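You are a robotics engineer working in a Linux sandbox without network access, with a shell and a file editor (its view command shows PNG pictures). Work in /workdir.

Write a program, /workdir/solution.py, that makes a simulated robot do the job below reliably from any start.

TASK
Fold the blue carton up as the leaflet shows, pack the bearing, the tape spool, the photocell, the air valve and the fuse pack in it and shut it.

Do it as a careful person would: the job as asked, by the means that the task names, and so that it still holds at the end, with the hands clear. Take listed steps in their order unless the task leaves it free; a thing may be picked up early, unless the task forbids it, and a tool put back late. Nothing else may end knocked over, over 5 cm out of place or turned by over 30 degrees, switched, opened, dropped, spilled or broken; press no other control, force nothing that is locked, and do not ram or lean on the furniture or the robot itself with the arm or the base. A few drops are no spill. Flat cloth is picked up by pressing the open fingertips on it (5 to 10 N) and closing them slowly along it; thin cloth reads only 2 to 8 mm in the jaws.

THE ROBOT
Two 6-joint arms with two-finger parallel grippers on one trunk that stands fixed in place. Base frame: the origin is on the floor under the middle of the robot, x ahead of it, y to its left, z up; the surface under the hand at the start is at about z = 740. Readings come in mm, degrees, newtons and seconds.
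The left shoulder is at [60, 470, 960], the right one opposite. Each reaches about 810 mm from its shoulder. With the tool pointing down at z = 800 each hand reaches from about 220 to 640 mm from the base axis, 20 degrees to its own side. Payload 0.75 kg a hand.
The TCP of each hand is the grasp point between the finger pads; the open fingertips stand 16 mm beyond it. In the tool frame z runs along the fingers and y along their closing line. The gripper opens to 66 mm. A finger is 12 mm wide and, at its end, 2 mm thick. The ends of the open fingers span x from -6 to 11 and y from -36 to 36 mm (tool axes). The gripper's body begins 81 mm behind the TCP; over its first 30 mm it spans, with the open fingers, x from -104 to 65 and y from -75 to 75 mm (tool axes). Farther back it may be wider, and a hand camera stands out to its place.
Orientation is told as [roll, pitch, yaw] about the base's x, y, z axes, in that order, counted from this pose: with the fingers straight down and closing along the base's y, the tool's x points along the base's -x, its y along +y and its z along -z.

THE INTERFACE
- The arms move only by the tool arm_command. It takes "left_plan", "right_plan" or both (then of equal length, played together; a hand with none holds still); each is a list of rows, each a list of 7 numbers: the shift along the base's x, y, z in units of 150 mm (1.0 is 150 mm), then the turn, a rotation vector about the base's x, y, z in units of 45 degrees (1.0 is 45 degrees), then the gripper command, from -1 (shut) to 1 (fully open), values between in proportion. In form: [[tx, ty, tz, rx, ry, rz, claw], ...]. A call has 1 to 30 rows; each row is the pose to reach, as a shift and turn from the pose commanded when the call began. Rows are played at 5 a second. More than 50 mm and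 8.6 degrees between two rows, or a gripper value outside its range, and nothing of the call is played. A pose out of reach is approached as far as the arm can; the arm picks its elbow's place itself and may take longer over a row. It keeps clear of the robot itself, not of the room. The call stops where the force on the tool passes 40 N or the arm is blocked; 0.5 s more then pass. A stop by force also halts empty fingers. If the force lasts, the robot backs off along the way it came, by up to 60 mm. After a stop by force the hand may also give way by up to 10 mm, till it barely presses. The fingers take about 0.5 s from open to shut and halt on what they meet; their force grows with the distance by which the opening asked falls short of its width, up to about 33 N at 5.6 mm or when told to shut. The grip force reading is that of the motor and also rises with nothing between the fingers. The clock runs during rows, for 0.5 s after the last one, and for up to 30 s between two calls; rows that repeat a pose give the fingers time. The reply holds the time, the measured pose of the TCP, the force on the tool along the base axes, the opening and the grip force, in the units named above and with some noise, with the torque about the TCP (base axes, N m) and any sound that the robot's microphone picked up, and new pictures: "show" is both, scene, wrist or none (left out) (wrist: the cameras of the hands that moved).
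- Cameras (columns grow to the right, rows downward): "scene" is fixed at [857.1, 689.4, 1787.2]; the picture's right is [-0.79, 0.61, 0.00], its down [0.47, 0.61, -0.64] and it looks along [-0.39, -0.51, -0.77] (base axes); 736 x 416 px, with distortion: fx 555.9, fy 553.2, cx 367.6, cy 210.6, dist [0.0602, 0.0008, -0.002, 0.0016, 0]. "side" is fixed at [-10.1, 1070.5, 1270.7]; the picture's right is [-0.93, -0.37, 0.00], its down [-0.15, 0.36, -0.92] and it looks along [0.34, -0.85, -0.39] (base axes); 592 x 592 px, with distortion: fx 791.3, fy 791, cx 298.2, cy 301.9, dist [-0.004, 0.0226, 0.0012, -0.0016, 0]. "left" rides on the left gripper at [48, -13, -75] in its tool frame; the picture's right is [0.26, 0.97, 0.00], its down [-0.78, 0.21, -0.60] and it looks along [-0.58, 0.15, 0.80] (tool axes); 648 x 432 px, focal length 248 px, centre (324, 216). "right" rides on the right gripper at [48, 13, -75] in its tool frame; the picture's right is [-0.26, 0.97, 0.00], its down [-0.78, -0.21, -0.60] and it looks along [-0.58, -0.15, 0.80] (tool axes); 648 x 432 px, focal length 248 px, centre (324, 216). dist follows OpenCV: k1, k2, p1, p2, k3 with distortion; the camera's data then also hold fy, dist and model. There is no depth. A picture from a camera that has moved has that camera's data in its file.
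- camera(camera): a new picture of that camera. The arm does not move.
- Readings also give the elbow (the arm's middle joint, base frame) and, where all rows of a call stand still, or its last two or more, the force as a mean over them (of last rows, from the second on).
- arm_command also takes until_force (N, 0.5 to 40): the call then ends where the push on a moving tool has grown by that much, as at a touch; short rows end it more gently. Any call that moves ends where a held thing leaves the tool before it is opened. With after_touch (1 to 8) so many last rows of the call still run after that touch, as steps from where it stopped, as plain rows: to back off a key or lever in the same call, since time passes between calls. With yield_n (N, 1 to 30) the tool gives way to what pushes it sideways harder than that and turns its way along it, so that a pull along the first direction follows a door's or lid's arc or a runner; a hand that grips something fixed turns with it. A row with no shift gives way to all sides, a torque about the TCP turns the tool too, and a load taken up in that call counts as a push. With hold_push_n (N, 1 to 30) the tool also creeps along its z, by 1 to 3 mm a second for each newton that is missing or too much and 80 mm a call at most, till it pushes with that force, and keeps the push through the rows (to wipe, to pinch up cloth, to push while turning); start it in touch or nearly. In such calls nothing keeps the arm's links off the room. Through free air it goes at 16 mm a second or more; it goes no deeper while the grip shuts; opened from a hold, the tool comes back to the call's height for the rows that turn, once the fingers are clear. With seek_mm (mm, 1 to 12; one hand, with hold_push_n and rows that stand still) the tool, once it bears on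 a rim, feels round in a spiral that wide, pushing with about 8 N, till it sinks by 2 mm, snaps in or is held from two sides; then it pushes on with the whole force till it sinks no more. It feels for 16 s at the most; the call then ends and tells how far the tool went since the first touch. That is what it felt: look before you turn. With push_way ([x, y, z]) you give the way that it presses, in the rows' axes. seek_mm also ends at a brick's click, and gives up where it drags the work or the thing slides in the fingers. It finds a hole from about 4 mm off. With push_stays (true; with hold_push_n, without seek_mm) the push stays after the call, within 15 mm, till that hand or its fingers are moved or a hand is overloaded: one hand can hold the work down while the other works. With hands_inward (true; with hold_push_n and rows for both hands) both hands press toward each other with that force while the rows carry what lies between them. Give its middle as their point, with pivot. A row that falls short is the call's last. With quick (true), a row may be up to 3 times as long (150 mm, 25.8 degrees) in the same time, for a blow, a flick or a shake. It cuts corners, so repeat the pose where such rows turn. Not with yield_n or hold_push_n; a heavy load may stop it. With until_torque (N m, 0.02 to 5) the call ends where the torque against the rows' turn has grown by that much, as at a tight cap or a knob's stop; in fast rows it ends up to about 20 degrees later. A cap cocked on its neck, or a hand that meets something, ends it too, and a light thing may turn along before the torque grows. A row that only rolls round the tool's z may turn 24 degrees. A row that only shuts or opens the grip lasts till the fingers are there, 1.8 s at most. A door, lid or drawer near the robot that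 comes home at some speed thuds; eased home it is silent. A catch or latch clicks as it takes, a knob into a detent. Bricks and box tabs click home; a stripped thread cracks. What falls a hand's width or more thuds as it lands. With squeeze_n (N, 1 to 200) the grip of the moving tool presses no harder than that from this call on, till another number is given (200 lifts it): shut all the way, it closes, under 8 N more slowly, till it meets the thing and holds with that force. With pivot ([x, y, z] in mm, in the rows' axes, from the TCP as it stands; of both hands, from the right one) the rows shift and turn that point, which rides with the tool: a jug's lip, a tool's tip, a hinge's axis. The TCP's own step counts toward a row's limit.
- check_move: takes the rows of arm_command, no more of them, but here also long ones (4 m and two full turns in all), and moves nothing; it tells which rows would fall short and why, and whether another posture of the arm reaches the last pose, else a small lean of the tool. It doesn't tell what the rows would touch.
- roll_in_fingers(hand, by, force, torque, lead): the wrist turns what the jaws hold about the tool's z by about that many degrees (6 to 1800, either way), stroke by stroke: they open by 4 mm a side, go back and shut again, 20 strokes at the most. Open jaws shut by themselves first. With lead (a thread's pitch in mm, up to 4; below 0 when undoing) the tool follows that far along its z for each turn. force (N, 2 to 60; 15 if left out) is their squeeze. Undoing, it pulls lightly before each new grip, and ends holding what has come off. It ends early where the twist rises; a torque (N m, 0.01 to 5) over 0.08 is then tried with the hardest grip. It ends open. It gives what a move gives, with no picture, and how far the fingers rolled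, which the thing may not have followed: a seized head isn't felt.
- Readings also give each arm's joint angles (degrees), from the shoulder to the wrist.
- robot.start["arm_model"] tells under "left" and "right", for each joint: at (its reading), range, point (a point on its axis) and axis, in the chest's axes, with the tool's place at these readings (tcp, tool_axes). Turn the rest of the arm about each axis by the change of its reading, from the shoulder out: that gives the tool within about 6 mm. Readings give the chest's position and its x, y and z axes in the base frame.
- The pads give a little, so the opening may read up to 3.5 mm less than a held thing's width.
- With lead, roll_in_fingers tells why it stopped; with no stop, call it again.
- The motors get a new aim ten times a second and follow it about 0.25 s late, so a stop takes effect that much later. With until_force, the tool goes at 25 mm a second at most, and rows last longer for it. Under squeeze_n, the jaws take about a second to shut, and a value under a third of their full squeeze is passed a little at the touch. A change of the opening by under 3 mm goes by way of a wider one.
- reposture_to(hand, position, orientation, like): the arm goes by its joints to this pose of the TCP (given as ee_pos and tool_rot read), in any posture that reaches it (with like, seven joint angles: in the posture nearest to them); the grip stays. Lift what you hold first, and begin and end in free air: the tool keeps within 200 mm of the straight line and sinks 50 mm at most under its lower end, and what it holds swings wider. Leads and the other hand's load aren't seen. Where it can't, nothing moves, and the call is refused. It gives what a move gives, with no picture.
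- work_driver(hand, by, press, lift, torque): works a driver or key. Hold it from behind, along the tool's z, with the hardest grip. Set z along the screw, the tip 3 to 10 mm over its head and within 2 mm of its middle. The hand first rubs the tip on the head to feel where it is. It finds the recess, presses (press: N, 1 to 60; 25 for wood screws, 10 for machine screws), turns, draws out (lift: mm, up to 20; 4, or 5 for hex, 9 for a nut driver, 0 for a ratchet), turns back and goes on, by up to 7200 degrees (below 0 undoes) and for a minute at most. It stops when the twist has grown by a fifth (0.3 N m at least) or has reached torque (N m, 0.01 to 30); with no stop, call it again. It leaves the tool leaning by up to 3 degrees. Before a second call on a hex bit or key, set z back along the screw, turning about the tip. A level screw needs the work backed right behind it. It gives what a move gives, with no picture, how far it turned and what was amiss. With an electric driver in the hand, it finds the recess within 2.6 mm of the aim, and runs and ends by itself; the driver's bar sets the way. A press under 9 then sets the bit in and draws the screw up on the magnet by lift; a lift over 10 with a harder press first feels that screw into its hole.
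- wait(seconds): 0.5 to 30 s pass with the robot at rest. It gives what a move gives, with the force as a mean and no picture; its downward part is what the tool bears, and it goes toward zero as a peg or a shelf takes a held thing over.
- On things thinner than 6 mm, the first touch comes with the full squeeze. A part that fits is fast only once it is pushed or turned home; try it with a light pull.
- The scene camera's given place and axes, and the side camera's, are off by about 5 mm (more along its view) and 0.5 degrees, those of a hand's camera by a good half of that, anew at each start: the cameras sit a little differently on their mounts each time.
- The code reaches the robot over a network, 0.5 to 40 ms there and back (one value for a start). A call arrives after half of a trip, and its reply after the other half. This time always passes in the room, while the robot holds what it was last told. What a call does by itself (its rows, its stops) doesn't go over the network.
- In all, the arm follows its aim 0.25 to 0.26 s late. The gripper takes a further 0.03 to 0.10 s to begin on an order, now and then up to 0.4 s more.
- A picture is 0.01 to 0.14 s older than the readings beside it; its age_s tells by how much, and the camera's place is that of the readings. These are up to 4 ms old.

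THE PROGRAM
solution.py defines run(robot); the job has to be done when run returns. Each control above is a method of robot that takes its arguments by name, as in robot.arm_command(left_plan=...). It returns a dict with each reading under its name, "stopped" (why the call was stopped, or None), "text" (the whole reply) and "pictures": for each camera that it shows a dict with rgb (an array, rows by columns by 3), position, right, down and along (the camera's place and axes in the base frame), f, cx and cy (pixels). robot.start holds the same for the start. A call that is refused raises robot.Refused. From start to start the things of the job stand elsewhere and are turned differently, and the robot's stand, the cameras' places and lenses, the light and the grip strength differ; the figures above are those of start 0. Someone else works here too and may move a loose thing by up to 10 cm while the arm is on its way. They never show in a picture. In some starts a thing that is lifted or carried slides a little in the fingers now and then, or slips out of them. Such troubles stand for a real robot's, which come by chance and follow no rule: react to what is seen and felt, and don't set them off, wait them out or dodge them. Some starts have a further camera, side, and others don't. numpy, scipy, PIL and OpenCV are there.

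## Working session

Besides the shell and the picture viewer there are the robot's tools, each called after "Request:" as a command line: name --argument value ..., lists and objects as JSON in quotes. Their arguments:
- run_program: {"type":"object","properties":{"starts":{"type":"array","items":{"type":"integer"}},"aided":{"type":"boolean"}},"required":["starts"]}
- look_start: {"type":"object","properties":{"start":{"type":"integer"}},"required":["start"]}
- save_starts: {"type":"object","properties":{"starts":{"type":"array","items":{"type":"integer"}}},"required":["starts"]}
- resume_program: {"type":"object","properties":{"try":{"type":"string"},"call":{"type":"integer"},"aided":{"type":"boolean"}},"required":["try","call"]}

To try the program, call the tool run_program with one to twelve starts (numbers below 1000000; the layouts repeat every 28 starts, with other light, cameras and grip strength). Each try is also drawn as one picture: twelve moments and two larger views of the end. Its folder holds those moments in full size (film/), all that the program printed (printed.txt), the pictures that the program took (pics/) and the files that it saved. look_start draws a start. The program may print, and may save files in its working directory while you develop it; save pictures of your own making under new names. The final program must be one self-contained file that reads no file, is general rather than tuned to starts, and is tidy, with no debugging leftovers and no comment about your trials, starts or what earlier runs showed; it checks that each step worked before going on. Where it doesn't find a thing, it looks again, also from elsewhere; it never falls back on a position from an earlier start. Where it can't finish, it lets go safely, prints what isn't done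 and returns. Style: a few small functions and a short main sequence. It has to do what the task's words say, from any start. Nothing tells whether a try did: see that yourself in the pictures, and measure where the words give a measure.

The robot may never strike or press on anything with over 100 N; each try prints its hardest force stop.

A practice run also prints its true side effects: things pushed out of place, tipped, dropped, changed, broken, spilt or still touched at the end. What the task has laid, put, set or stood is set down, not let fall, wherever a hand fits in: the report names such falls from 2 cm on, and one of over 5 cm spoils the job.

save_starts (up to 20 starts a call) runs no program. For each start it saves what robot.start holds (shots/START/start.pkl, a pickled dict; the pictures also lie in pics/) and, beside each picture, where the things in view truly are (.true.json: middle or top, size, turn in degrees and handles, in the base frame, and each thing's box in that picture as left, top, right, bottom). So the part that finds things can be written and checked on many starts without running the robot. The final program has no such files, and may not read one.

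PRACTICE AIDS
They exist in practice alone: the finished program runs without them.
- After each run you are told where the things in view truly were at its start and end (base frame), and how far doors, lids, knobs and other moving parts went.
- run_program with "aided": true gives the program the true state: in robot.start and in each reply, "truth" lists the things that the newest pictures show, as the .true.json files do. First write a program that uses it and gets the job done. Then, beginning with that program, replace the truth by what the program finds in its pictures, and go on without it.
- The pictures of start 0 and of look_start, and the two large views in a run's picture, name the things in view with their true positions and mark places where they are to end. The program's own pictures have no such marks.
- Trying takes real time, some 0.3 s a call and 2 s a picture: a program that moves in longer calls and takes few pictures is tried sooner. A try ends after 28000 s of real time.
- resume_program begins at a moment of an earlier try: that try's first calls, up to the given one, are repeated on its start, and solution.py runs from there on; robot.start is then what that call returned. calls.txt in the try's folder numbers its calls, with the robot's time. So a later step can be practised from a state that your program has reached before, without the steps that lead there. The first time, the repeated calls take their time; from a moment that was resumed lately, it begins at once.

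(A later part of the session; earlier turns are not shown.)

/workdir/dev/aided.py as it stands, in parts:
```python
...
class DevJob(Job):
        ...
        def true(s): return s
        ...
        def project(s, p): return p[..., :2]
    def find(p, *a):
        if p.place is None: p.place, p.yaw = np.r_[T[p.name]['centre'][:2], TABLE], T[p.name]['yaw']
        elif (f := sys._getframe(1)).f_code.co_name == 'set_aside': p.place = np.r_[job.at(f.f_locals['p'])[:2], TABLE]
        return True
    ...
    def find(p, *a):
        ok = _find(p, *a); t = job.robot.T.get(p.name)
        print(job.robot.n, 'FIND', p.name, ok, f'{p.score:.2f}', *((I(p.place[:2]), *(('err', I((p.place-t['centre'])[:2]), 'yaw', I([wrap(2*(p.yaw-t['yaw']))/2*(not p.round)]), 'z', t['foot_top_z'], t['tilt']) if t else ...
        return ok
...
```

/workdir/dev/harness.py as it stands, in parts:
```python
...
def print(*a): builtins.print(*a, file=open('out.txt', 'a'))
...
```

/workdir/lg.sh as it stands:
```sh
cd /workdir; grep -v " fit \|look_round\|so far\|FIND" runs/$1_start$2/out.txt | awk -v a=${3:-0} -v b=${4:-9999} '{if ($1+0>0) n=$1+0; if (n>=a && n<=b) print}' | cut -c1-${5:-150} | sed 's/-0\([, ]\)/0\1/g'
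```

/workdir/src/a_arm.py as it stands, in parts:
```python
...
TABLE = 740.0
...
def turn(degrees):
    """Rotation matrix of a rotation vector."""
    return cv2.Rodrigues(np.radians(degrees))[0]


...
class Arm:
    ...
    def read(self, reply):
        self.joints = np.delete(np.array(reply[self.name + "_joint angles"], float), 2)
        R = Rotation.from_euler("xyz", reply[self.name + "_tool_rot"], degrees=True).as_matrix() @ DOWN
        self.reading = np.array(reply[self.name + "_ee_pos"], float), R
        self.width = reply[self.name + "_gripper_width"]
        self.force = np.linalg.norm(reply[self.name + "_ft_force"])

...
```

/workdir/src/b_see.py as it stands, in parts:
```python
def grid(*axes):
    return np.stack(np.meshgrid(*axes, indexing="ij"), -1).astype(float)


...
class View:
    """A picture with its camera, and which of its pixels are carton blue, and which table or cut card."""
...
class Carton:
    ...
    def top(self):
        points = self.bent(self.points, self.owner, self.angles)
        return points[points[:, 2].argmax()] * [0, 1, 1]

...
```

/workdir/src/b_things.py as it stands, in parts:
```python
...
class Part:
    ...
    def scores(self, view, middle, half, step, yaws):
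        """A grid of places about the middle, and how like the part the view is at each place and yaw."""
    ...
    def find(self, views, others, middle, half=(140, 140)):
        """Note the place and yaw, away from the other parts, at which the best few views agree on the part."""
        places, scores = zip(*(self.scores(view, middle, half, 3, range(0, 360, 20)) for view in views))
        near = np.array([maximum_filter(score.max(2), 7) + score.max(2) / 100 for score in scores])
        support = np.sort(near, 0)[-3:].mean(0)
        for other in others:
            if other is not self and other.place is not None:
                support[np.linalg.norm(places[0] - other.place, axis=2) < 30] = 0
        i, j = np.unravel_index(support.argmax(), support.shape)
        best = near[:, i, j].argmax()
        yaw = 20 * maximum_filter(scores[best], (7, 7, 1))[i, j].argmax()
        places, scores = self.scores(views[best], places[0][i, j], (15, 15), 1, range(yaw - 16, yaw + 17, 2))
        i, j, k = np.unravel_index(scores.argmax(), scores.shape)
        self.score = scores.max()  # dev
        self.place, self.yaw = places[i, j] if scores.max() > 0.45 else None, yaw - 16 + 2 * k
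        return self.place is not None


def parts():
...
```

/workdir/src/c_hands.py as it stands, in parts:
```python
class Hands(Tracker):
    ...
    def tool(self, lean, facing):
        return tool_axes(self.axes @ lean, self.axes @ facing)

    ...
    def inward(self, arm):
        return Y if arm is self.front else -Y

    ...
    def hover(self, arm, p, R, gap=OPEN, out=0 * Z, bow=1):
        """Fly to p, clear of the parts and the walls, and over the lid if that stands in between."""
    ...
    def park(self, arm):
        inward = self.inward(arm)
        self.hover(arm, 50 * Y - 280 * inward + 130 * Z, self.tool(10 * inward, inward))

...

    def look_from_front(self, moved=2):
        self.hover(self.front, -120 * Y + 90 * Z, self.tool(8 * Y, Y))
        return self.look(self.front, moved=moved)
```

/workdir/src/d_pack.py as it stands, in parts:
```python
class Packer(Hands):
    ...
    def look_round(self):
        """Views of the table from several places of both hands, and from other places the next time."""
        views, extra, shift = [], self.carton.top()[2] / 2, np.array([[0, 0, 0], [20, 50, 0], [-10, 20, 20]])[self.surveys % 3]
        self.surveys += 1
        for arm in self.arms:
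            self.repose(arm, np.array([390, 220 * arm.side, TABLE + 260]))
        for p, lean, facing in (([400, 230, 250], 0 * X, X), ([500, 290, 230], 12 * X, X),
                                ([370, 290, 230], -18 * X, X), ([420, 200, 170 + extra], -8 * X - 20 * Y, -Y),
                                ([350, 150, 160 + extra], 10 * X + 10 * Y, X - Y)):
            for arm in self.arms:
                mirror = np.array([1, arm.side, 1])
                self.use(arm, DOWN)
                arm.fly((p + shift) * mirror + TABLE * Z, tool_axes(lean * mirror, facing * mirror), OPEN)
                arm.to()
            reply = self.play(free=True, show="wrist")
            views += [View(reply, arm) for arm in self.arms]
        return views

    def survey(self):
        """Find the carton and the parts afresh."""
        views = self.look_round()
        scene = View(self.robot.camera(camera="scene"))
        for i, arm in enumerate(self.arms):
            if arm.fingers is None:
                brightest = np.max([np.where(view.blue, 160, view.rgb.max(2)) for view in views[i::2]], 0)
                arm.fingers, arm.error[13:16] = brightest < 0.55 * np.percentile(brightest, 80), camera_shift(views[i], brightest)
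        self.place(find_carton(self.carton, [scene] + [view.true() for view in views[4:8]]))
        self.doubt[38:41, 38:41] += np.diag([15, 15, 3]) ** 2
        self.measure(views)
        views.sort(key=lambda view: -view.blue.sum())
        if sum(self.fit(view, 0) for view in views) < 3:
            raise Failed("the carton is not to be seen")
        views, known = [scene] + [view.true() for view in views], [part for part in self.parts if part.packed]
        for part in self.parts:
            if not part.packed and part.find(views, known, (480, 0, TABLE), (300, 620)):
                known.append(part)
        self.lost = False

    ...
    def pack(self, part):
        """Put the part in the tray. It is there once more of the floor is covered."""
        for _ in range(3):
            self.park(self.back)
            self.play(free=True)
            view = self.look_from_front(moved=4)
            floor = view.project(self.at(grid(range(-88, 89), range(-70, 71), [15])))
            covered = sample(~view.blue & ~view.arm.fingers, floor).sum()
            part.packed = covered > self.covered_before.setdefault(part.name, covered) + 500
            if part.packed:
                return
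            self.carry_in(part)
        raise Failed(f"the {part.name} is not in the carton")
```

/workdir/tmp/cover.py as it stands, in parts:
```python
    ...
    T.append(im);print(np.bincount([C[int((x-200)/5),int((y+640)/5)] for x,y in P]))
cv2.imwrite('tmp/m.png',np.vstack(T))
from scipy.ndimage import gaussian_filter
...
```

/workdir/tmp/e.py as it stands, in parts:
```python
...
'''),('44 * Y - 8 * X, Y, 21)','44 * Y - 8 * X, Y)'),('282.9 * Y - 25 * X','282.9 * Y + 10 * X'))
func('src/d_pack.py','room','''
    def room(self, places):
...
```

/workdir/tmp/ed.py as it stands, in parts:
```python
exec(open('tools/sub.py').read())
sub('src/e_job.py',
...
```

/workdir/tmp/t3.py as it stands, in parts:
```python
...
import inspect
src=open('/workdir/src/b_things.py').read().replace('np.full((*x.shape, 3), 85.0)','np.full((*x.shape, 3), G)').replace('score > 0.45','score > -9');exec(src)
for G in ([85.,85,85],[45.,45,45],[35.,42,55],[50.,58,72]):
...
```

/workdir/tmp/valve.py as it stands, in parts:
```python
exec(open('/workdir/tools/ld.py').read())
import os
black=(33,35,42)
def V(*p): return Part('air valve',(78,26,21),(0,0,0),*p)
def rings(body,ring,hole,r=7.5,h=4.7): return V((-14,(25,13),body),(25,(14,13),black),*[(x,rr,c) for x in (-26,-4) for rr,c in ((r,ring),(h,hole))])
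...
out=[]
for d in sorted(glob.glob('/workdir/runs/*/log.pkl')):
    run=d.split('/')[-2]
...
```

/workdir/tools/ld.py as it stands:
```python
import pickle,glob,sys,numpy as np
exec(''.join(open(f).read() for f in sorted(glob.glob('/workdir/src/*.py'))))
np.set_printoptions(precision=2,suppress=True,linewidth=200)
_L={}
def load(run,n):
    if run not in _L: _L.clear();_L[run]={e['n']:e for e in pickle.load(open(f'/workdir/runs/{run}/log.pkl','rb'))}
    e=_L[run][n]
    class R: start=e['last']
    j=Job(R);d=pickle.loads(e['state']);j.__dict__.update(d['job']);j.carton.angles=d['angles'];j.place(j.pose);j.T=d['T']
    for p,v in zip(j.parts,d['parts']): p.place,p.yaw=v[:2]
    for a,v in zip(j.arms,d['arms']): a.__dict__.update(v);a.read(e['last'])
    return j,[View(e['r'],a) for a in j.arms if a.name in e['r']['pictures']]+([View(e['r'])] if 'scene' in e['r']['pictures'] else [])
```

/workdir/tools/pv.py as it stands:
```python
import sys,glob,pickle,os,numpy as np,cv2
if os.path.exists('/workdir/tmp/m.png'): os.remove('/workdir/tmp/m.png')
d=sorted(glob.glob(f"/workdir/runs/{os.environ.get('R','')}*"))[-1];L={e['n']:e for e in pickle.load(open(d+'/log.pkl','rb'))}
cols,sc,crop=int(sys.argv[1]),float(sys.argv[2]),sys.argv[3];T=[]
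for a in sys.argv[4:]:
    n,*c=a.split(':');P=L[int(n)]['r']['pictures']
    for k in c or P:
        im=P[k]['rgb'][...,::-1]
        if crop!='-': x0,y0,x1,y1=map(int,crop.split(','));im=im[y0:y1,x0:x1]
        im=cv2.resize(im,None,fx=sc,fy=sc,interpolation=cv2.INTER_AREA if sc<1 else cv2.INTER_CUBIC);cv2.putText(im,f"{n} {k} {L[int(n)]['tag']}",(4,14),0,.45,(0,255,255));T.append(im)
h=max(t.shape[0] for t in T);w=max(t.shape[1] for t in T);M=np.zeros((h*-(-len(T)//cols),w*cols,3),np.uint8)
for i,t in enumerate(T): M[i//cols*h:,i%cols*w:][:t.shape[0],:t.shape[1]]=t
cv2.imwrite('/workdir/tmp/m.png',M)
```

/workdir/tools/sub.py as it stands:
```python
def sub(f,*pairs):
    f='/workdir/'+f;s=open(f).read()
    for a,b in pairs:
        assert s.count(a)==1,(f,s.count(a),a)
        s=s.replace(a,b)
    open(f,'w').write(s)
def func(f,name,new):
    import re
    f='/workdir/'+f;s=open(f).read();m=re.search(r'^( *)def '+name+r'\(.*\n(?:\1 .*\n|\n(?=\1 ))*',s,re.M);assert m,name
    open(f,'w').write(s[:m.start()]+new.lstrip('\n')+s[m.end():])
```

```bash
cd /workdir && cat > tmp/valve2.py <<'EOF'
exec(open('/workdir/tools/ld.py').read())
crops={p.name:[] for p in parts()}
for d in sorted(glob.glob('/workdir/runs/*/log.pkl')):
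    run=d.split('/')[-2]
    if int(run[:3]) not in (97,103,104): continue
    j,_=load(run,9);L=_L[run];vs=[]
    for n in range(3,8):
        for a in j.arms: a.read(L[n]['r']);vs.append(View(L[n]['r'],a).true())
    for p in parts():
      t=np.array(j.T[p.name]['centre'])
      for v in vs:
        if p.find([v],[],np.r_[t[:2],TABLE],(24,24)) and p.score>.55:
            g=grid(range(-50,51),range(-50,51),[p.height])[:,:,0]@turn(Z*p.yaw).T+p.place
            crops[p.name].append(cv2.remap(v.shades,v.project(g).astype(np.float32),None,cv2.INTER_LINEAR,borderValue=(.85,)*3))
pickle.dump(crops,open('tmp/crops2.pkl','wb'))
M=[np.median(c,0) for c in crops.values()];print([len(c) for c in crops.values()])
cv2.imwrite('tmp/m.png',cv2.resize(np.clip(np.hstack(M)[...,::-1]*[150,170,190],0,255).astype(np.uint8),None,fx=3,fy=3))
print((M[3][8:94:2,50]*100).round().astype(int).tolist());print((M[3][35,30:71:2]*100).round().astype(int).tolist())
EOF
timeout 570 python3 tmp/valve2.py
```

```text
[42, 63, 40, 41, 55]
[[78, 80, 81], [77, 79, 84], [88, 92, 102], [95, 104, 122], [93, 101, 114], [98, 94, 89], [78, 72, 62], [47, 44, 39], [40, 39, 41], [41, 41, 39], [67, 63, 53], [86, 85, 85], [96, 98, 107], [96, 103, 119], [94, 103, 122], [97, 104, 119], [97, 93, 89], [72, 68, 55], [43, 41, 38], [39, 38, 40], [44, 42, 38], [70, 65, 53], [100, 98, 88], [99, 105, 119], [98, 107, 127], [95, 104, 125], [71, 78, 95], [39, 43, 51], [35, 38, 46], [35, 38, 45], [35, 39, 45], [36, 38, 45], [35, 38, 45], [35, 37, 45], [34, 37, 45], [35, 37, 45], [36, 38, 45], [35, 38, 45], [35, 38, 45], [36, 38, 44], [42, 43, 48], [68, 70, 71], [76, 76, 75]]
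[[83, 83, 82], [81, 80, 80], [78, 77, 79], [77, 79, 85], [85, 89, 103], [90, 98, 116], [95, 104, 125], [94, 104, 124], [94, 103, 123], [95, 104, 123], [95, 103, 122], [94, 102, 122], [93, 101, 121], [96, 102, 122], [93, 102, 122], [94, 103, 123], [85, 86, 98], [70, 71, 75], [68, 67, 68], [69, 70, 70], [73, 73, 73]]
```

View /workdir/tmp/m.png

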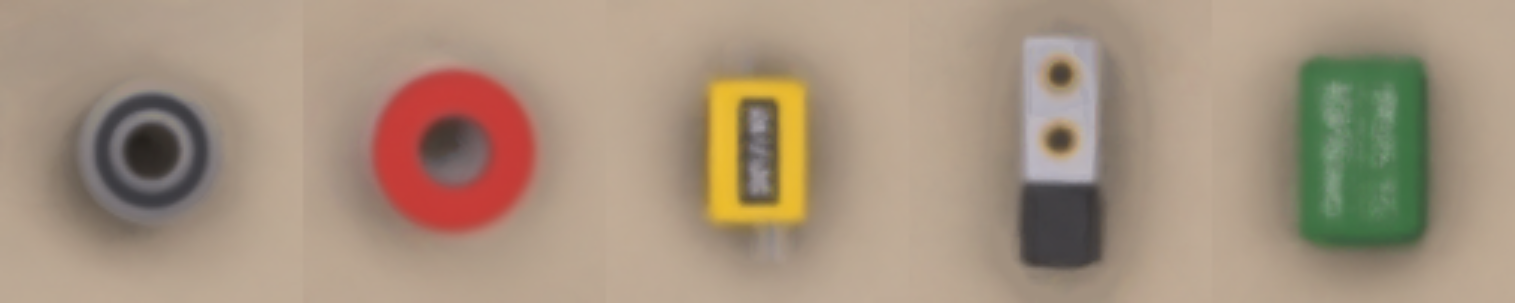

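```bash
cd /workdir && cat > tmp/valve3.py <<'EOF'
exec(open('/workdir/tools/ld.py').read())
T=[]
for d in sorted(glob.glob('/workdir/runs/*/log.pkl')):
    run=d.split('/')[-2]
    if int(run[:3]) not in (96,97,103,104): continue
    j,_=load(run,9);L=_L[run];vs=[]
    for n in range(3,8):
        for a in j.arms: a.read(L[n]['r']);vs.append(View(L[n]['r'],a).true())
    p=parts()[3];t=np.array(j.T['air valve']['centre'])
    pl,sc=zip(*(p.scores(v,(480,0,TABLE),(300,620),3,range(0,360,20)) for v in vs))
    near=np.array([maximum_filter(s.max(2),7) for s in sc]);sup=np.sort(near,0)[-3:].mean(0);sup[np.linalg.norm((pl[0]-t)[...,:2],axis=2)<50]=0
    for q in j.parts:
        if q.name!='air valve' and q.place is not None: sup[np.linalg.norm(pl[0]-q.place,axis=2)<40]=0
    i,k=np.unravel_index(sup.argmax(),sup.shape);v=vs[near[:,i,k].argmax()];p.find([v],[],pl[0][i,k],(9,9))
    g=grid(range(-80,81),range(-80,81),[21])[:,:,0]+pl[0][i,k]
    im=cv2.remap(v.rgb,v.project(g).astype(np.float32),None,cv2.INTER_LINEAR).clip(0,255).astype(np.uint8)[...,::-1].copy()
    cv2.putText(im,f'{run[-3:]} {sup.max():.2f} {p.score:.2f}',(2,12),0,.45,(0,255,255));cv2.putText(im,str(pl[0][i,k][:2]),(2,155),0,.45,(0,255,255));T.append(im)
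cv2.imwrite('tmp/m.png',np.vstack([np.hstack(T[i:i+8]) for i in (0,8,16)]))
EOF
timeout 570 python3 tmp/valve3.py
```

```text
(no output)
```

View /workdir/tmp/m.png

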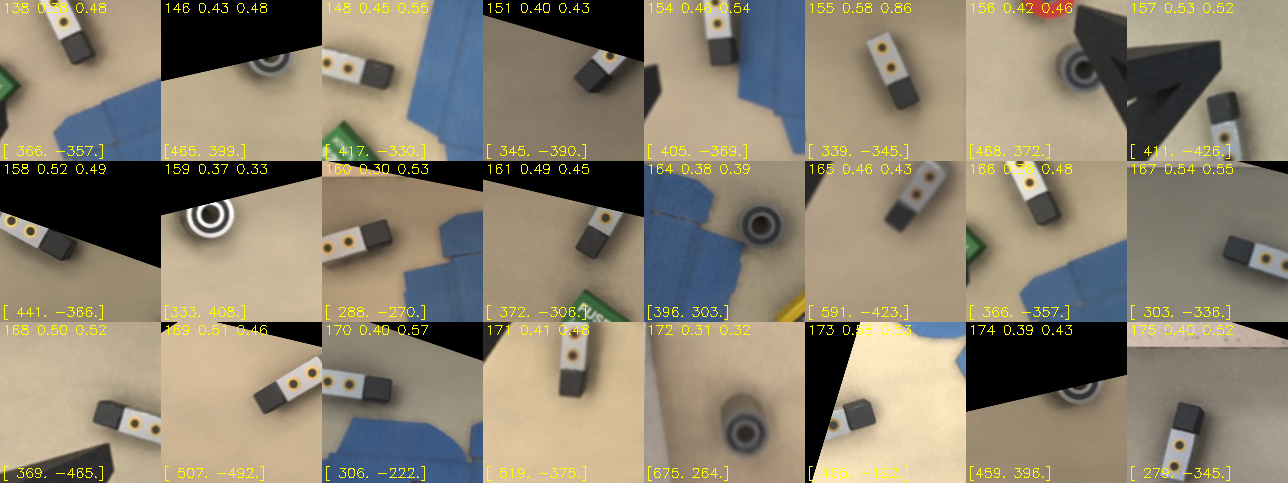

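```bash
cd /workdir && cp -r src src_bak_1400 && python3 - <<'EOF'
exec(open('tools/sub.py').read())
sub('src/d_pack.py',
('''        for p, lean, facing in (([400, 230, 250], 0 * X, X), ([500, 290, 230], 12 * X, X),
''','''        for p, lean, facing in (([400, 230, 250], 0 * X, X), ([330, 450, 250], 5 * Y, -Y),
                                ([430, 360, 250], 14 * Y - 14 * X, X - Y), ([500, 290, 230], 12 * X, X),
'''),
('views[4:8]','views[-6:-2]'),
('''            view = self.look_from_front(moved=4)
''','''            view = self.look_from_front(-50 * Y + 130 * Z, moved=4)
'''))
sub('src/c_hands.py',('''    def look_from_front(self, moved=2):
        self.hover(self.front, -120 * Y + 90 * Z, self.tool(8 * Y, Y))''','''    def look_from_front(self, p=-120 * Y + 90 * Z, moved=2):
        self.hover(self.front, p, self.tool(8 * Y, Y))'''))
sub('src/b_things.py',('axis=2) < 30] = 0','axis=2) < 40] = 0'))
EOF
sh lg.sh 104 173 144 160 200; echo; sh lg.sh 104 172 108 134 200
```

```text
144 hold l 0,-10,45 e 0,0,0 F -1,1,2 w0/25
145 hold l 0,-10,4 e 0,0,0 F 7,-7,23 w0/25
146 fold r 1,272,90 e 1,-1,0 F 0,1,3 w66/0 [398, 77, 741, -178, 0] lf=62
147 fold r -2,328,72 e -2,0,0 F 0,-1,2 w66/0
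147 FIT r ok (187, 177) pose 400,74,181 err 2,-3,-1 wob 0,0,0 l 11/8 bw 1/-2 f 62/62
147 STEP 9 fold the back wall up 449.0
148 raise_back r 0,330,130 e 0,0,0 F 4,3,-1 w66/0
148 FIT r ok (436, 421) pose 401,73,181 err 3,-4,-1 wob 0,0,0 l 10/8 bw 1/-2
149 raise_back r 4,211,123 e  F 0,1,-5 w0/25 l 0,-7,5 e  F 3,-7,22 w0/25
150 raise_back r 2,13,169 e 2,-1,0 F 7,7,1 w0/25 l 0,-7,5 e -2,0,0 F 6,-4,20 w0/25
151 raise_back r 18,327,103 e  F 0,0,-5 w66/0 l 0,-7,5 e -2,0,0 F 4,-5,21 w0/25
152 raise_back r -1,329,130 e -1,-1,0 F -2,0,-5 w66/0 l 0,-7,5 e -2,0,0 F 4,-4,22 w0/25 [400, 77, 741, -178, 0]
152 FIT r BAD (62, 25) pose 401,73,181 err 1,-4,-1 wob 0,0,0 l 6/44 bw 40/-2
Could not fold the back wall up: the carton is not as it was expected
153 let_go l -8,-41,201 e -1,1,1 F -1,1,-4 w10/0
154 let_go r 0,339,200 e 1,-2,0 F 0,0,-5 w66/0

108 pinch_wall r 2,36,4 e  F 3,5,20 w0/22 l -42,-128,78 e  F 0,-2,-6 w66/0
109 pinch_wall r 2,36,4 e  F 1,2,20 w0/22 l -45,-145,64 e  F 6,-3,4 w32/0
110 pinch_wall r 2,36,4 e -1,-3,1 F 2,2,4 w0/22 l -42,-74,38 e  F 2,-2,3 w27/4
110    !! stopped in row 15 (left hand): the held thing left the tool; the commanded pose is now the measured one
111 pinch_wall r 1,36,4 e -1,-2,1 F 2,1,22 w0/22 l -46,-78,10 e -1,0,2 F -7,9,-1 w8/28 [403, 7, 741, 179, 0] lfe=90 fw=90 iw=101 wt=79
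111    !! heard: click, click
112 press_wall r 70,-70,89 e 2,1,-4 F 3,11,1 w0/22 [407, 10, 742, 179, 0]
112 FIT r ok (118, 100) pose 409,15,179 err 2,5,0 wob 0,0,-0
113 hold r 70,-71,90 e 2,0,-3 F 4,10,1 w0/22
114 hold r 68,-71,54 e 0,0,2 F -1,-3,25 w0/22
115 press_wall r 67,-70,52 e -1,1,0 F 1,6,28 w0/23 l -41,-76,11 e -2,-2,2 F 3,-3,-3 w9/3
116 press_wall r 86,63,86 e 1,3,-4 F -2,-8,-4 w0/22
117 look_from_front l -1,-120,85 e -1,0,-5 F 6,-5,0 w66/0 [407, 8, 741, 178, 0] wt=94 iw=85
117 FIT l ok (298, 278) pose 409,13,179 err 2,5,1 wob 0,0,-0
118 let_go l 2,-132,150 e 2,1,-4 F -1,1,-4 w66/0
119 let_go r 122,79,141 e 0,2,-3 F -2,-6,-2 w9/0
119 STEP 6 pull the tray forward 361.2
128 pull r 0,329,130 e 0,-1,0 F -1,-2,2 w66/0
129 pull l 97,-19,24 e 0,1,-1 F 1,-2,4 w2/29
130 pull l 96,-20,111 e -1,0,1 F 1,1,-4 w66/0 [402, 71, 742, 179, 0]
130 FIT l ok (282, 278) pose 402,75,180 err 0,4,1 wob 0,0,-0
130 STEP 7 fold the lid's wings 407.8
131 hold r 0,329,130 e 0,-1,0 F 5,2,0 w66/0 l 1,206,45 e 1,1,0 F 6,-7,3 w0/22
132 hold l 1,207,3 e 1,2,-1 F 0,-3,19 w0/23
133 fold r 82,254,89 e 1,0,-1 F 0,1,3 w66/0
134 fold r 137,255,71 e -1,1,-1 F -5,-3,-2 w66/0
134 FIT r ok (163, 161) pose 403,75,180 err 1,4,1 wob 0,0,-1 nw -0/0
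```

```bash
cd /workdir && sh lg.sh 104 173 155 176 200; grep -a "^16[0-9] fit" runs/104_start173/out.txt | head -12; for r in 096 097 103 104; do for d in runs/${r}_*; do grep -a -B1 "STEP 10" $d/out.txt | head -1 | sed 's/.*wob//' | tr '\n' ';'; done; echo; done; R=104_start173 python3 tools/pv.py 2 0.8 - 148 152:right
```

```text
163 hold_tray r 0,329,130 e 0,-1,0 F -1,0,3 w66/0
164 hold l 0,-10,46 e 0,0,1 F 0,-1,3 w0/25
165 hold l -3,-9,5 e -3,1,1 F 5,-4,21 w0/25
166 raise_back r 1,329,129 e 1,-1,-1 F 1,0,2 w66/0
166 FIT r ok (78, 81) pose 405,77,182 err 6,-1,0 wob 0,0,0 l 9/19 bw 37/30
166 STEP 10 pack the bearing 522.6
167 pack r 1,330,129 e 1,0,-1 F 7,3,0 w66/0
168 look_from_front l 0,-120,90 e 0,0,0 F -5,4,-3 w66/0 [399, 79, 741, -178, 0]
168 FIT l ok (257, 237) pose 403,76,182 err 4,-3,0 wob 0,0,0
169 spot r 0,330,130 e 0,0,0 F -8,-4,-1 w66/0 l 46,-298,70 e 0,0,0 F -1,0,2 w66/0
170 lower l 44,-299,11 e -1,0,1 F -1,1,3 w66/0
171 pick l 45,-299,4 e 0,0,0 F -1,0,8 w46/32
172 carry_in l 5,-24,73 e 0,-1,-1 F 4,-5,0 w46/32
173 carry_in r 1,330,131 e 1,0,1 F -4,-2,-1 w66/0
173 FIT r ok (65, 72) pose 407,78,183 err 8,-1,1 wob -1,0,0
174 put l 5,-24,52 e 0,-1,0 F -1,1,2 w46/32
175 lower l 5,-23,12 e 0,-1,-1 F -1,1,2 w46/31
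176 carry_in l 4,-22,81 e -1,0,0 F -1,1,-5 w66/0
162 fit l ok (417, 378) pose 402,76,182 err 3,-2,-0 wob -0,-0,-0 l 18/19 bw 31/-2
162 fit l ok (95, 78) pose 401,76,182 err 2,-2,-0 wob 0,0,-0 l 18/19 bw 31/-2
162 fit l ok (306, 296) pose 402,75,182 err 3,-3,0 wob -0,0,0 l 20/19 bw 30/-2
162 fit l ok (150, 136) pose 402,75,182 err 3,-3,0 wob -0,0,0 l 21/19 bw 30/-2
162 fit r ok (432, 419) pose 401,75,182 err 2,-3,-0 wob 0,0,-0 l 15/19 bw 32/-2
162 fit r ok (121, 113) pose 401,75,182 err 2,-3,-0 wob -0,0,-0 l 16/19 bw 32/-2
162 fit r ok (296, 269) pose 402,75,182 err 3,-3,0 wob -1,-0,1 l 17/19 bw 31/-2
162 fit l BAD (0, 0) pose 402,75,182 err 3,-3,0 wob 0,0,0 l 17/19 bw 31/-2
162 fit r BAD (0, 0) pose 402,75,182 err 3,-3,0 wob 0,0,0 l 17/19 bw 31/-2
162 fit r BAD (0, 0) pose 402,75,182 err 3,-3,0 wob 0,0,0 l 17/19 bw 31/-2
 -0,-0,0 l 15/45 bw 35/30; -0,0,0 l 12/48 bw 36/-2; -0,0,0 l 12/47 bw 36/-2; -0,0,0 l 14/47 bw 35/-2; -0,0,0 l 11/47 bw 37/-2; -0,0,0 l 11/45 bw 37/30;
 -0,0,0 l 15/46 bw 35/-2; -0,0,0 l 18/42 bw 33/-2; -0,0,0 l 16/46 bw 33/-2; -0,0,0 l 15/42 bw 35/32; -0,-0,0 l 15/43 bw 34/31;
 -0,0,0 l 12/46 bw 37/-2; -0,0,0 l 12/43 bw 37/31; -0,-0,0 l 17/43 bw 33/-2; -0,0,1 l 15/50 bw 35/29; -1,0,0 l 10/46 bw 40/-2; -0,0,0 l 13/49 bw 35/-2;
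 -0,0,0 l 13/44 bw 36/-2; -0,0,0 l 14/44 bw 35/31; -0,0,-0 l 20/47 bw 30/-2; -0,-0,0 l 9/19 bw 37/30; -0,0,0 l 12/47 bw 36/-2; -0,0,1 l 15/45 bw 35/-2;
```

View /workdir/tmp/m.png

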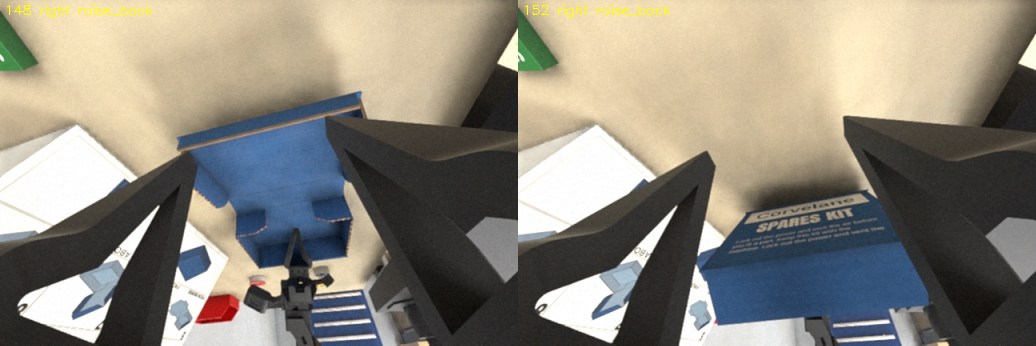

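```bash
cd /workdir && cat > tmp/fits.py <<'EOF'
import pickle,glob,re,collections,numpy as np,sys
D=collections.defaultdict(list)
for d in sorted(glob.glob('runs/*/log.pkl')):
    run=d.split('/')[-2]
    if run[:3] not in sys.argv[1:]: continue
    tag={e['n']:e.get('tag') for e in pickle.load(open(d,'rb'))}
    for l in open(d.replace('log.pkl','out.txt'),errors='ignore'):
        m=re.match(r'(\d+) FIT (\w) (\w+) \((\d+), (-?\d+)\)',l)
        if m: D[tag[int(m[1])]].append((int(m[5])/max(1,int(m[4])),int(m[4]),run[-3:]+':'+m[1]))
for k,v in D.items():
    v.sort();print(k,len(v),'min n',min(x[1] for x in v),[(round(a,2),b,c) for a,b,c in v[:6]])
EOF
python3 tmp/fits.py 096 097 103 104
```

```text
slide 50 min n 46 [(0.75, 63, '151:24'), (0.78, 168, '170:15'), (0.79, 73, '148:25'), (0.8, 81, '173:18'), (0.81, 88, '171:15'), (0.83, 77, '175:30')]
fold 401 min n 47 [(0.48, 84, '151:204'), (0.6, 53, '151:101'), (0.67, 52, '151:89'), (0.73, 77, '151:50'), (0.74, 96, '164:67'), (0.77, 47, '151:83')]
pull 37 min n 205 [(0.92, 310, '138:107'), (0.94, 282, '155:113'), (0.96, 259, '169:120'), (0.96, 267, '148:98'), (0.96, 226, '167:85'), (0.97, 205, '151:132')]
fold_ear 184 min n 78 [(0.83, 167, '160:74'), (0.88, 162, '167:72'), (0.9, 200, '164:103'), (0.9, 178, '167:92'), (0.91, 170, '158:121'), (0.91, 96, '151:140')]
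fold_front 64 min n 53 [(0.56, 150, '164:125'), (0.81, 93, '164:142'), (0.89, 53, '151:161'), (0.89, 85, '151:153'), (0.9, 156, '165:107'), (0.9, 101, '168:111')]
look_from_front 311 min n 112 [(0.01, 125, '164:128'), (0.72, 162, '164:145'), (0.78, 134, '151:252'), (0.81, 124, '151:265'), (0.81, 122, '151:277'), (0.83, 168, '170:87')]
raise_back 47 min n 62 [(0.4, 62, '173:152'), (0.6, 65, '172:181'), (0.79, 105, '169:171'), (0.82, 142, '175:167'), (0.84, 104, '158:205'), (0.87, 121, '138:149')]
carry_in 117 min n 46 [(0.6, 63, '172:200'), (0.75, 63, '172:188'), (0.76, 120, '151:298'), (0.78, 151, '151:285'), (0.79, 279, '160:181'), (0.81, 273, '138:170')]
shut_lid 23 min n 305 [(0.87, 305, '151:317'), (0.9, 470, '165:249'), (0.9, 432, '154:219'), (0.9, 475, '157:213'), (0.9, 428, '146:238'), (0.9, 460, '155:236')]
press_wall 6 min n 118 [(0.85, 118, '172:112'), (0.88, 122, '171:92'), (0.88, 130, '174:116'), (0.9, 121, '170:92'), (0.91, 126, '175:108'), (0.92, 126, '173:93')]
```

```bash
cd /workdir && python3 tools/ov.py 104_start173:152 104_start172:200 104_start172:181 104_start172:188; cat tools/ov.py
```

```text
exec(open('/workdir/tools/ld.py').read())
T=[]
for a in sys.argv[1:]:
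    run,n=a.split(':'); j,V=load(run,int(n)+1); _,V=load(run,int(n)); v=V[-1]; v.arm=[a for a in j.arms if a.name==v.arm.name][0]
    im=np.clip(v.rgb-8,0,255).astype(np.uint8)[...,::-1].copy(); im[v.warm]=im[v.warm]*0.7+[0,60,75]; _,_,px,nr=j.carton.edges(j.placed(v,j.state())); off,f=v.blue_ends(px,nr,8)
    for p,k in zip(px,f):
        if abs(p).max()<999: cv2.circle(im,tuple(int(x) for x in p),2,(0,255,0) if k else (0,0,255),-1)
    cv2.putText(im,a,(4,14),0,.5,(0,255,255)); T.append(cv2.resize(im,None,fx=.8,fy=.8,interpolation=cv2.INTER_AREA))
T+=[T[0]*0]*(len(T)%2); cv2.imwrite('/workdir/tmp/m.png',np.vstack([np.hstack(T[i:i+2]) for i in range(0,len(T),2)]))
```

View /workdir/tmp/m.png

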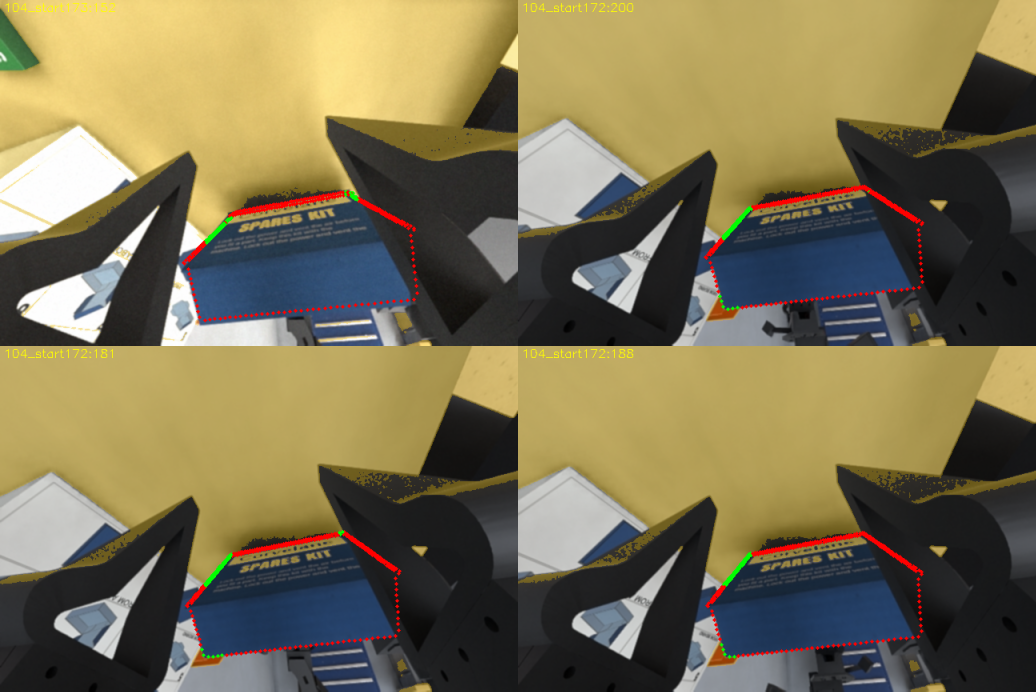

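```bash
cd /workdir && python3 - <<'EOF'
exec(open('tools/sub.py').read())
sub('src/c_hands.py',('''        inward = self.inward(arm)
        self.hover(arm, 50 * Y - 280 * inward + 130 * Z, self.tool(10 * inward, inward))''','''        inward, height = self.inward(arm), max(130, self.carton.top()[2] + 20)
        self.hover(arm, 50 * Y - 280 * inward + height * Z, self.tool(10 * inward, inward))'''))
EOF
cat dev/harness.py dev/all.py; cat mockall.sh; sh mk.sh all; sh mockall.sh | grep -v limit
```

```text
import pickle, builtins, sys, base64, zlib, traceback
np.set_printoptions(precision=1, suppress=True, linewidth=200)
def print(*a): builtins.print(*a, file=open('out.txt', 'a'))
class Spy:
    def __init__(s, robot):
        s.r = robot; s.start = robot.start; s.Refused = robot.Refused; s.n = 0; s.log = [dict(tag='start', r=robot.start, last=robot.start, n=-1)]; s.said = {}; s.job = None; s.last = robot.start
        s.mock = type(robot).__name__ == 'Mock'; s.T = {t['name']: t for t in robot.start.get('truth', [])}; s.verbose = True
    def call(s, name, kw):
        r = getattr(s.r, name)(**kw); s.n += 1; f = sys._getframe(2)
        while f.f_code.co_name in ('play', 'view', 'look', 'peek', '<lambda>', '<listcomp>'): f = f.f_back
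        tag = f.f_code.co_name; j = s.job
        if name != 'camera': s.last = r
        for t in r.get('truth', []) or []: s.T[t['name']] = t
        s.log.append(dict(tag=tag, r=r, last=s.last, n=s.n, kw=kw, state=pickle.dumps(s.state())))
        o = []
        for t in r.get('truth', []) if r['pictures'] else []:
            k = ''.join(w[0] for w in t['name'][12:].split())
            if 'now' in t and abs(t['now']-s.said.get(k, 0)) > 1.2: s.said[k] = t['now']; o.append(f"{k}={t['now']:.0f}")
            if t['name'] == 'blue carton' and s.said.get(k) != (v := [int(x) for x in t['centre']+[t['yaw'], t['tilt']]]): s.said[k] = v; o.append(str(v))
        for a in j.arms if s.verbose else ():
            if a.name+'_plan' in kw:
                a.read(r); C = j.axes.T; I = lambda v: ','.join(f'{x:.0f}' for x in v)
                o.insert(0, f"{a.name[0]} {I(C@(a.tip()-j.origin))} e {I(C@(a.tip()-a.aim()[0])) if not a.rows else ''} F {I(C@r[a.name+'_ft_force'])} w{a.width:.0f}/{r[a.name+'_gripper_force']:.0f}")
        if o: print(s.n, tag, *o)
        for l in r['text'].split('\n') if name != 'camera' else ():
            if not l.startswith(('clock','left_','right_','chest','stops so far','left joints allow','right joints allow')): print(s.n, '   !!', l[:250])
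        return r
    def state(s):
        d = {k: v for k, v in s.job.__dict__.items() if k not in ('robot', 'arms', 'front', 'back', 'carton', 'parts')}
        return dict(parts=[(p.place, p.yaw, p.packed) for p in s.job.parts], job=d, angles=s.job.carton.angles, arms=[a.__dict__ for a in s.job.arms], n=s.n, said=s.said, T=s.T)
    def restore(s):
        d = pickle.loads(zlib.decompress(base64.b64decode(STATE))); s.n, s.said, s.T = d['n'], d['said'], d['T']; s.job.__dict__.update(d['job']); s.job.carton.angles = d['angles']; s.job.place(s.job.pose)
        for p, e in zip(s.job.parts, d['parts']): p.place, p.yaw, p.packed = (*e, False)[:3]
        for a, e in zip(s.job.arms, d['arms']):
            a.__dict__.update(e); a.rows = []
            if s.mock:
                Q = a.inverse(*a.sent); s.r.q[a.name] = Q[np.abs(Q-a.q).sum(1).argmin()]; s.r.g[a.name] = a.gap; s.r.n = s.n
            else: a.read(s.start)
    def arm_command(s, **kw): return s.call('arm_command', kw)
    def reposture_to(s, **kw): return s.call('reposture_to', kw)
    def camera(s, **kw): return s.call('camera', kw)
    def wait(s, **kw): return s.call('wait', kw)
def run(robot):
    spy = Spy(robot); spy.job = job = DevJob(spy)
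    if RESUME: spy.restore()
    if spy.mock: STIFFNESS[:] *= 1000
    try: main(job)
    except Exception:
        print(traceback.format_exc()[-900:])
        if spy.mock: raise
    finally:
        print('clock', spy.last['clock']); pickle.dump(spy.log, open('log.pkl', 'wb'))
TRIES = 3
def main(j): go(j)
cd /workdir; seq 0 27 | xargs -P2 -I{} sh -c 'python3 tools/mock.py {} 2>&1 | sed "s/^/{} /" > tmp/mock{}.txt'; cat tmp/mock*.txt | python3 -c "
import sys,re,collections
D=collections.defaultdict(list)
for l in sys.stdin:
    n,r=l.strip().split(' ',1);m=re.match(r'(ok) \d+ calls (.*) s|(.*?) (\(\d+, .*)',r.strip())
    k,v=(m[1] or m[3],m[2] or m[4]) if m and 'FAILED' not in r else (r,'');D[k].append((v,n))
for k,v in D.items():
    G=collections.defaultdict(list)
    for a,n in v: G[a].append(n)
    print(k[:200],*(a.replace(' ','')+':'+(','.join(n) if len(n)<8 else f'x{len(n)}') for a,n in sorted(G.items())[:8]))
"
ok 224 calls 588 s
  fold_wings.fold.sweep.engage.touch right limit (16, [40, 23, 136, 110, 21, -158])
  fold_wings.fold.sweep.engage right limit (17, [40, 23, 135, 109, 21, -157])
  fold_wings.fold.sweep right limit (18, [40, 23, 135, 108, 21, -156])
  pack.carry_in.put.lower right limit (18, [59, 63, 42, -23, 62, -111])
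  pack.carry_in right limit (16, [59, 64, 42, -23, 62, -111])
ok 570:25 572:17 584:6 585:10 588:2,3 591:15 592:22 595:5
```

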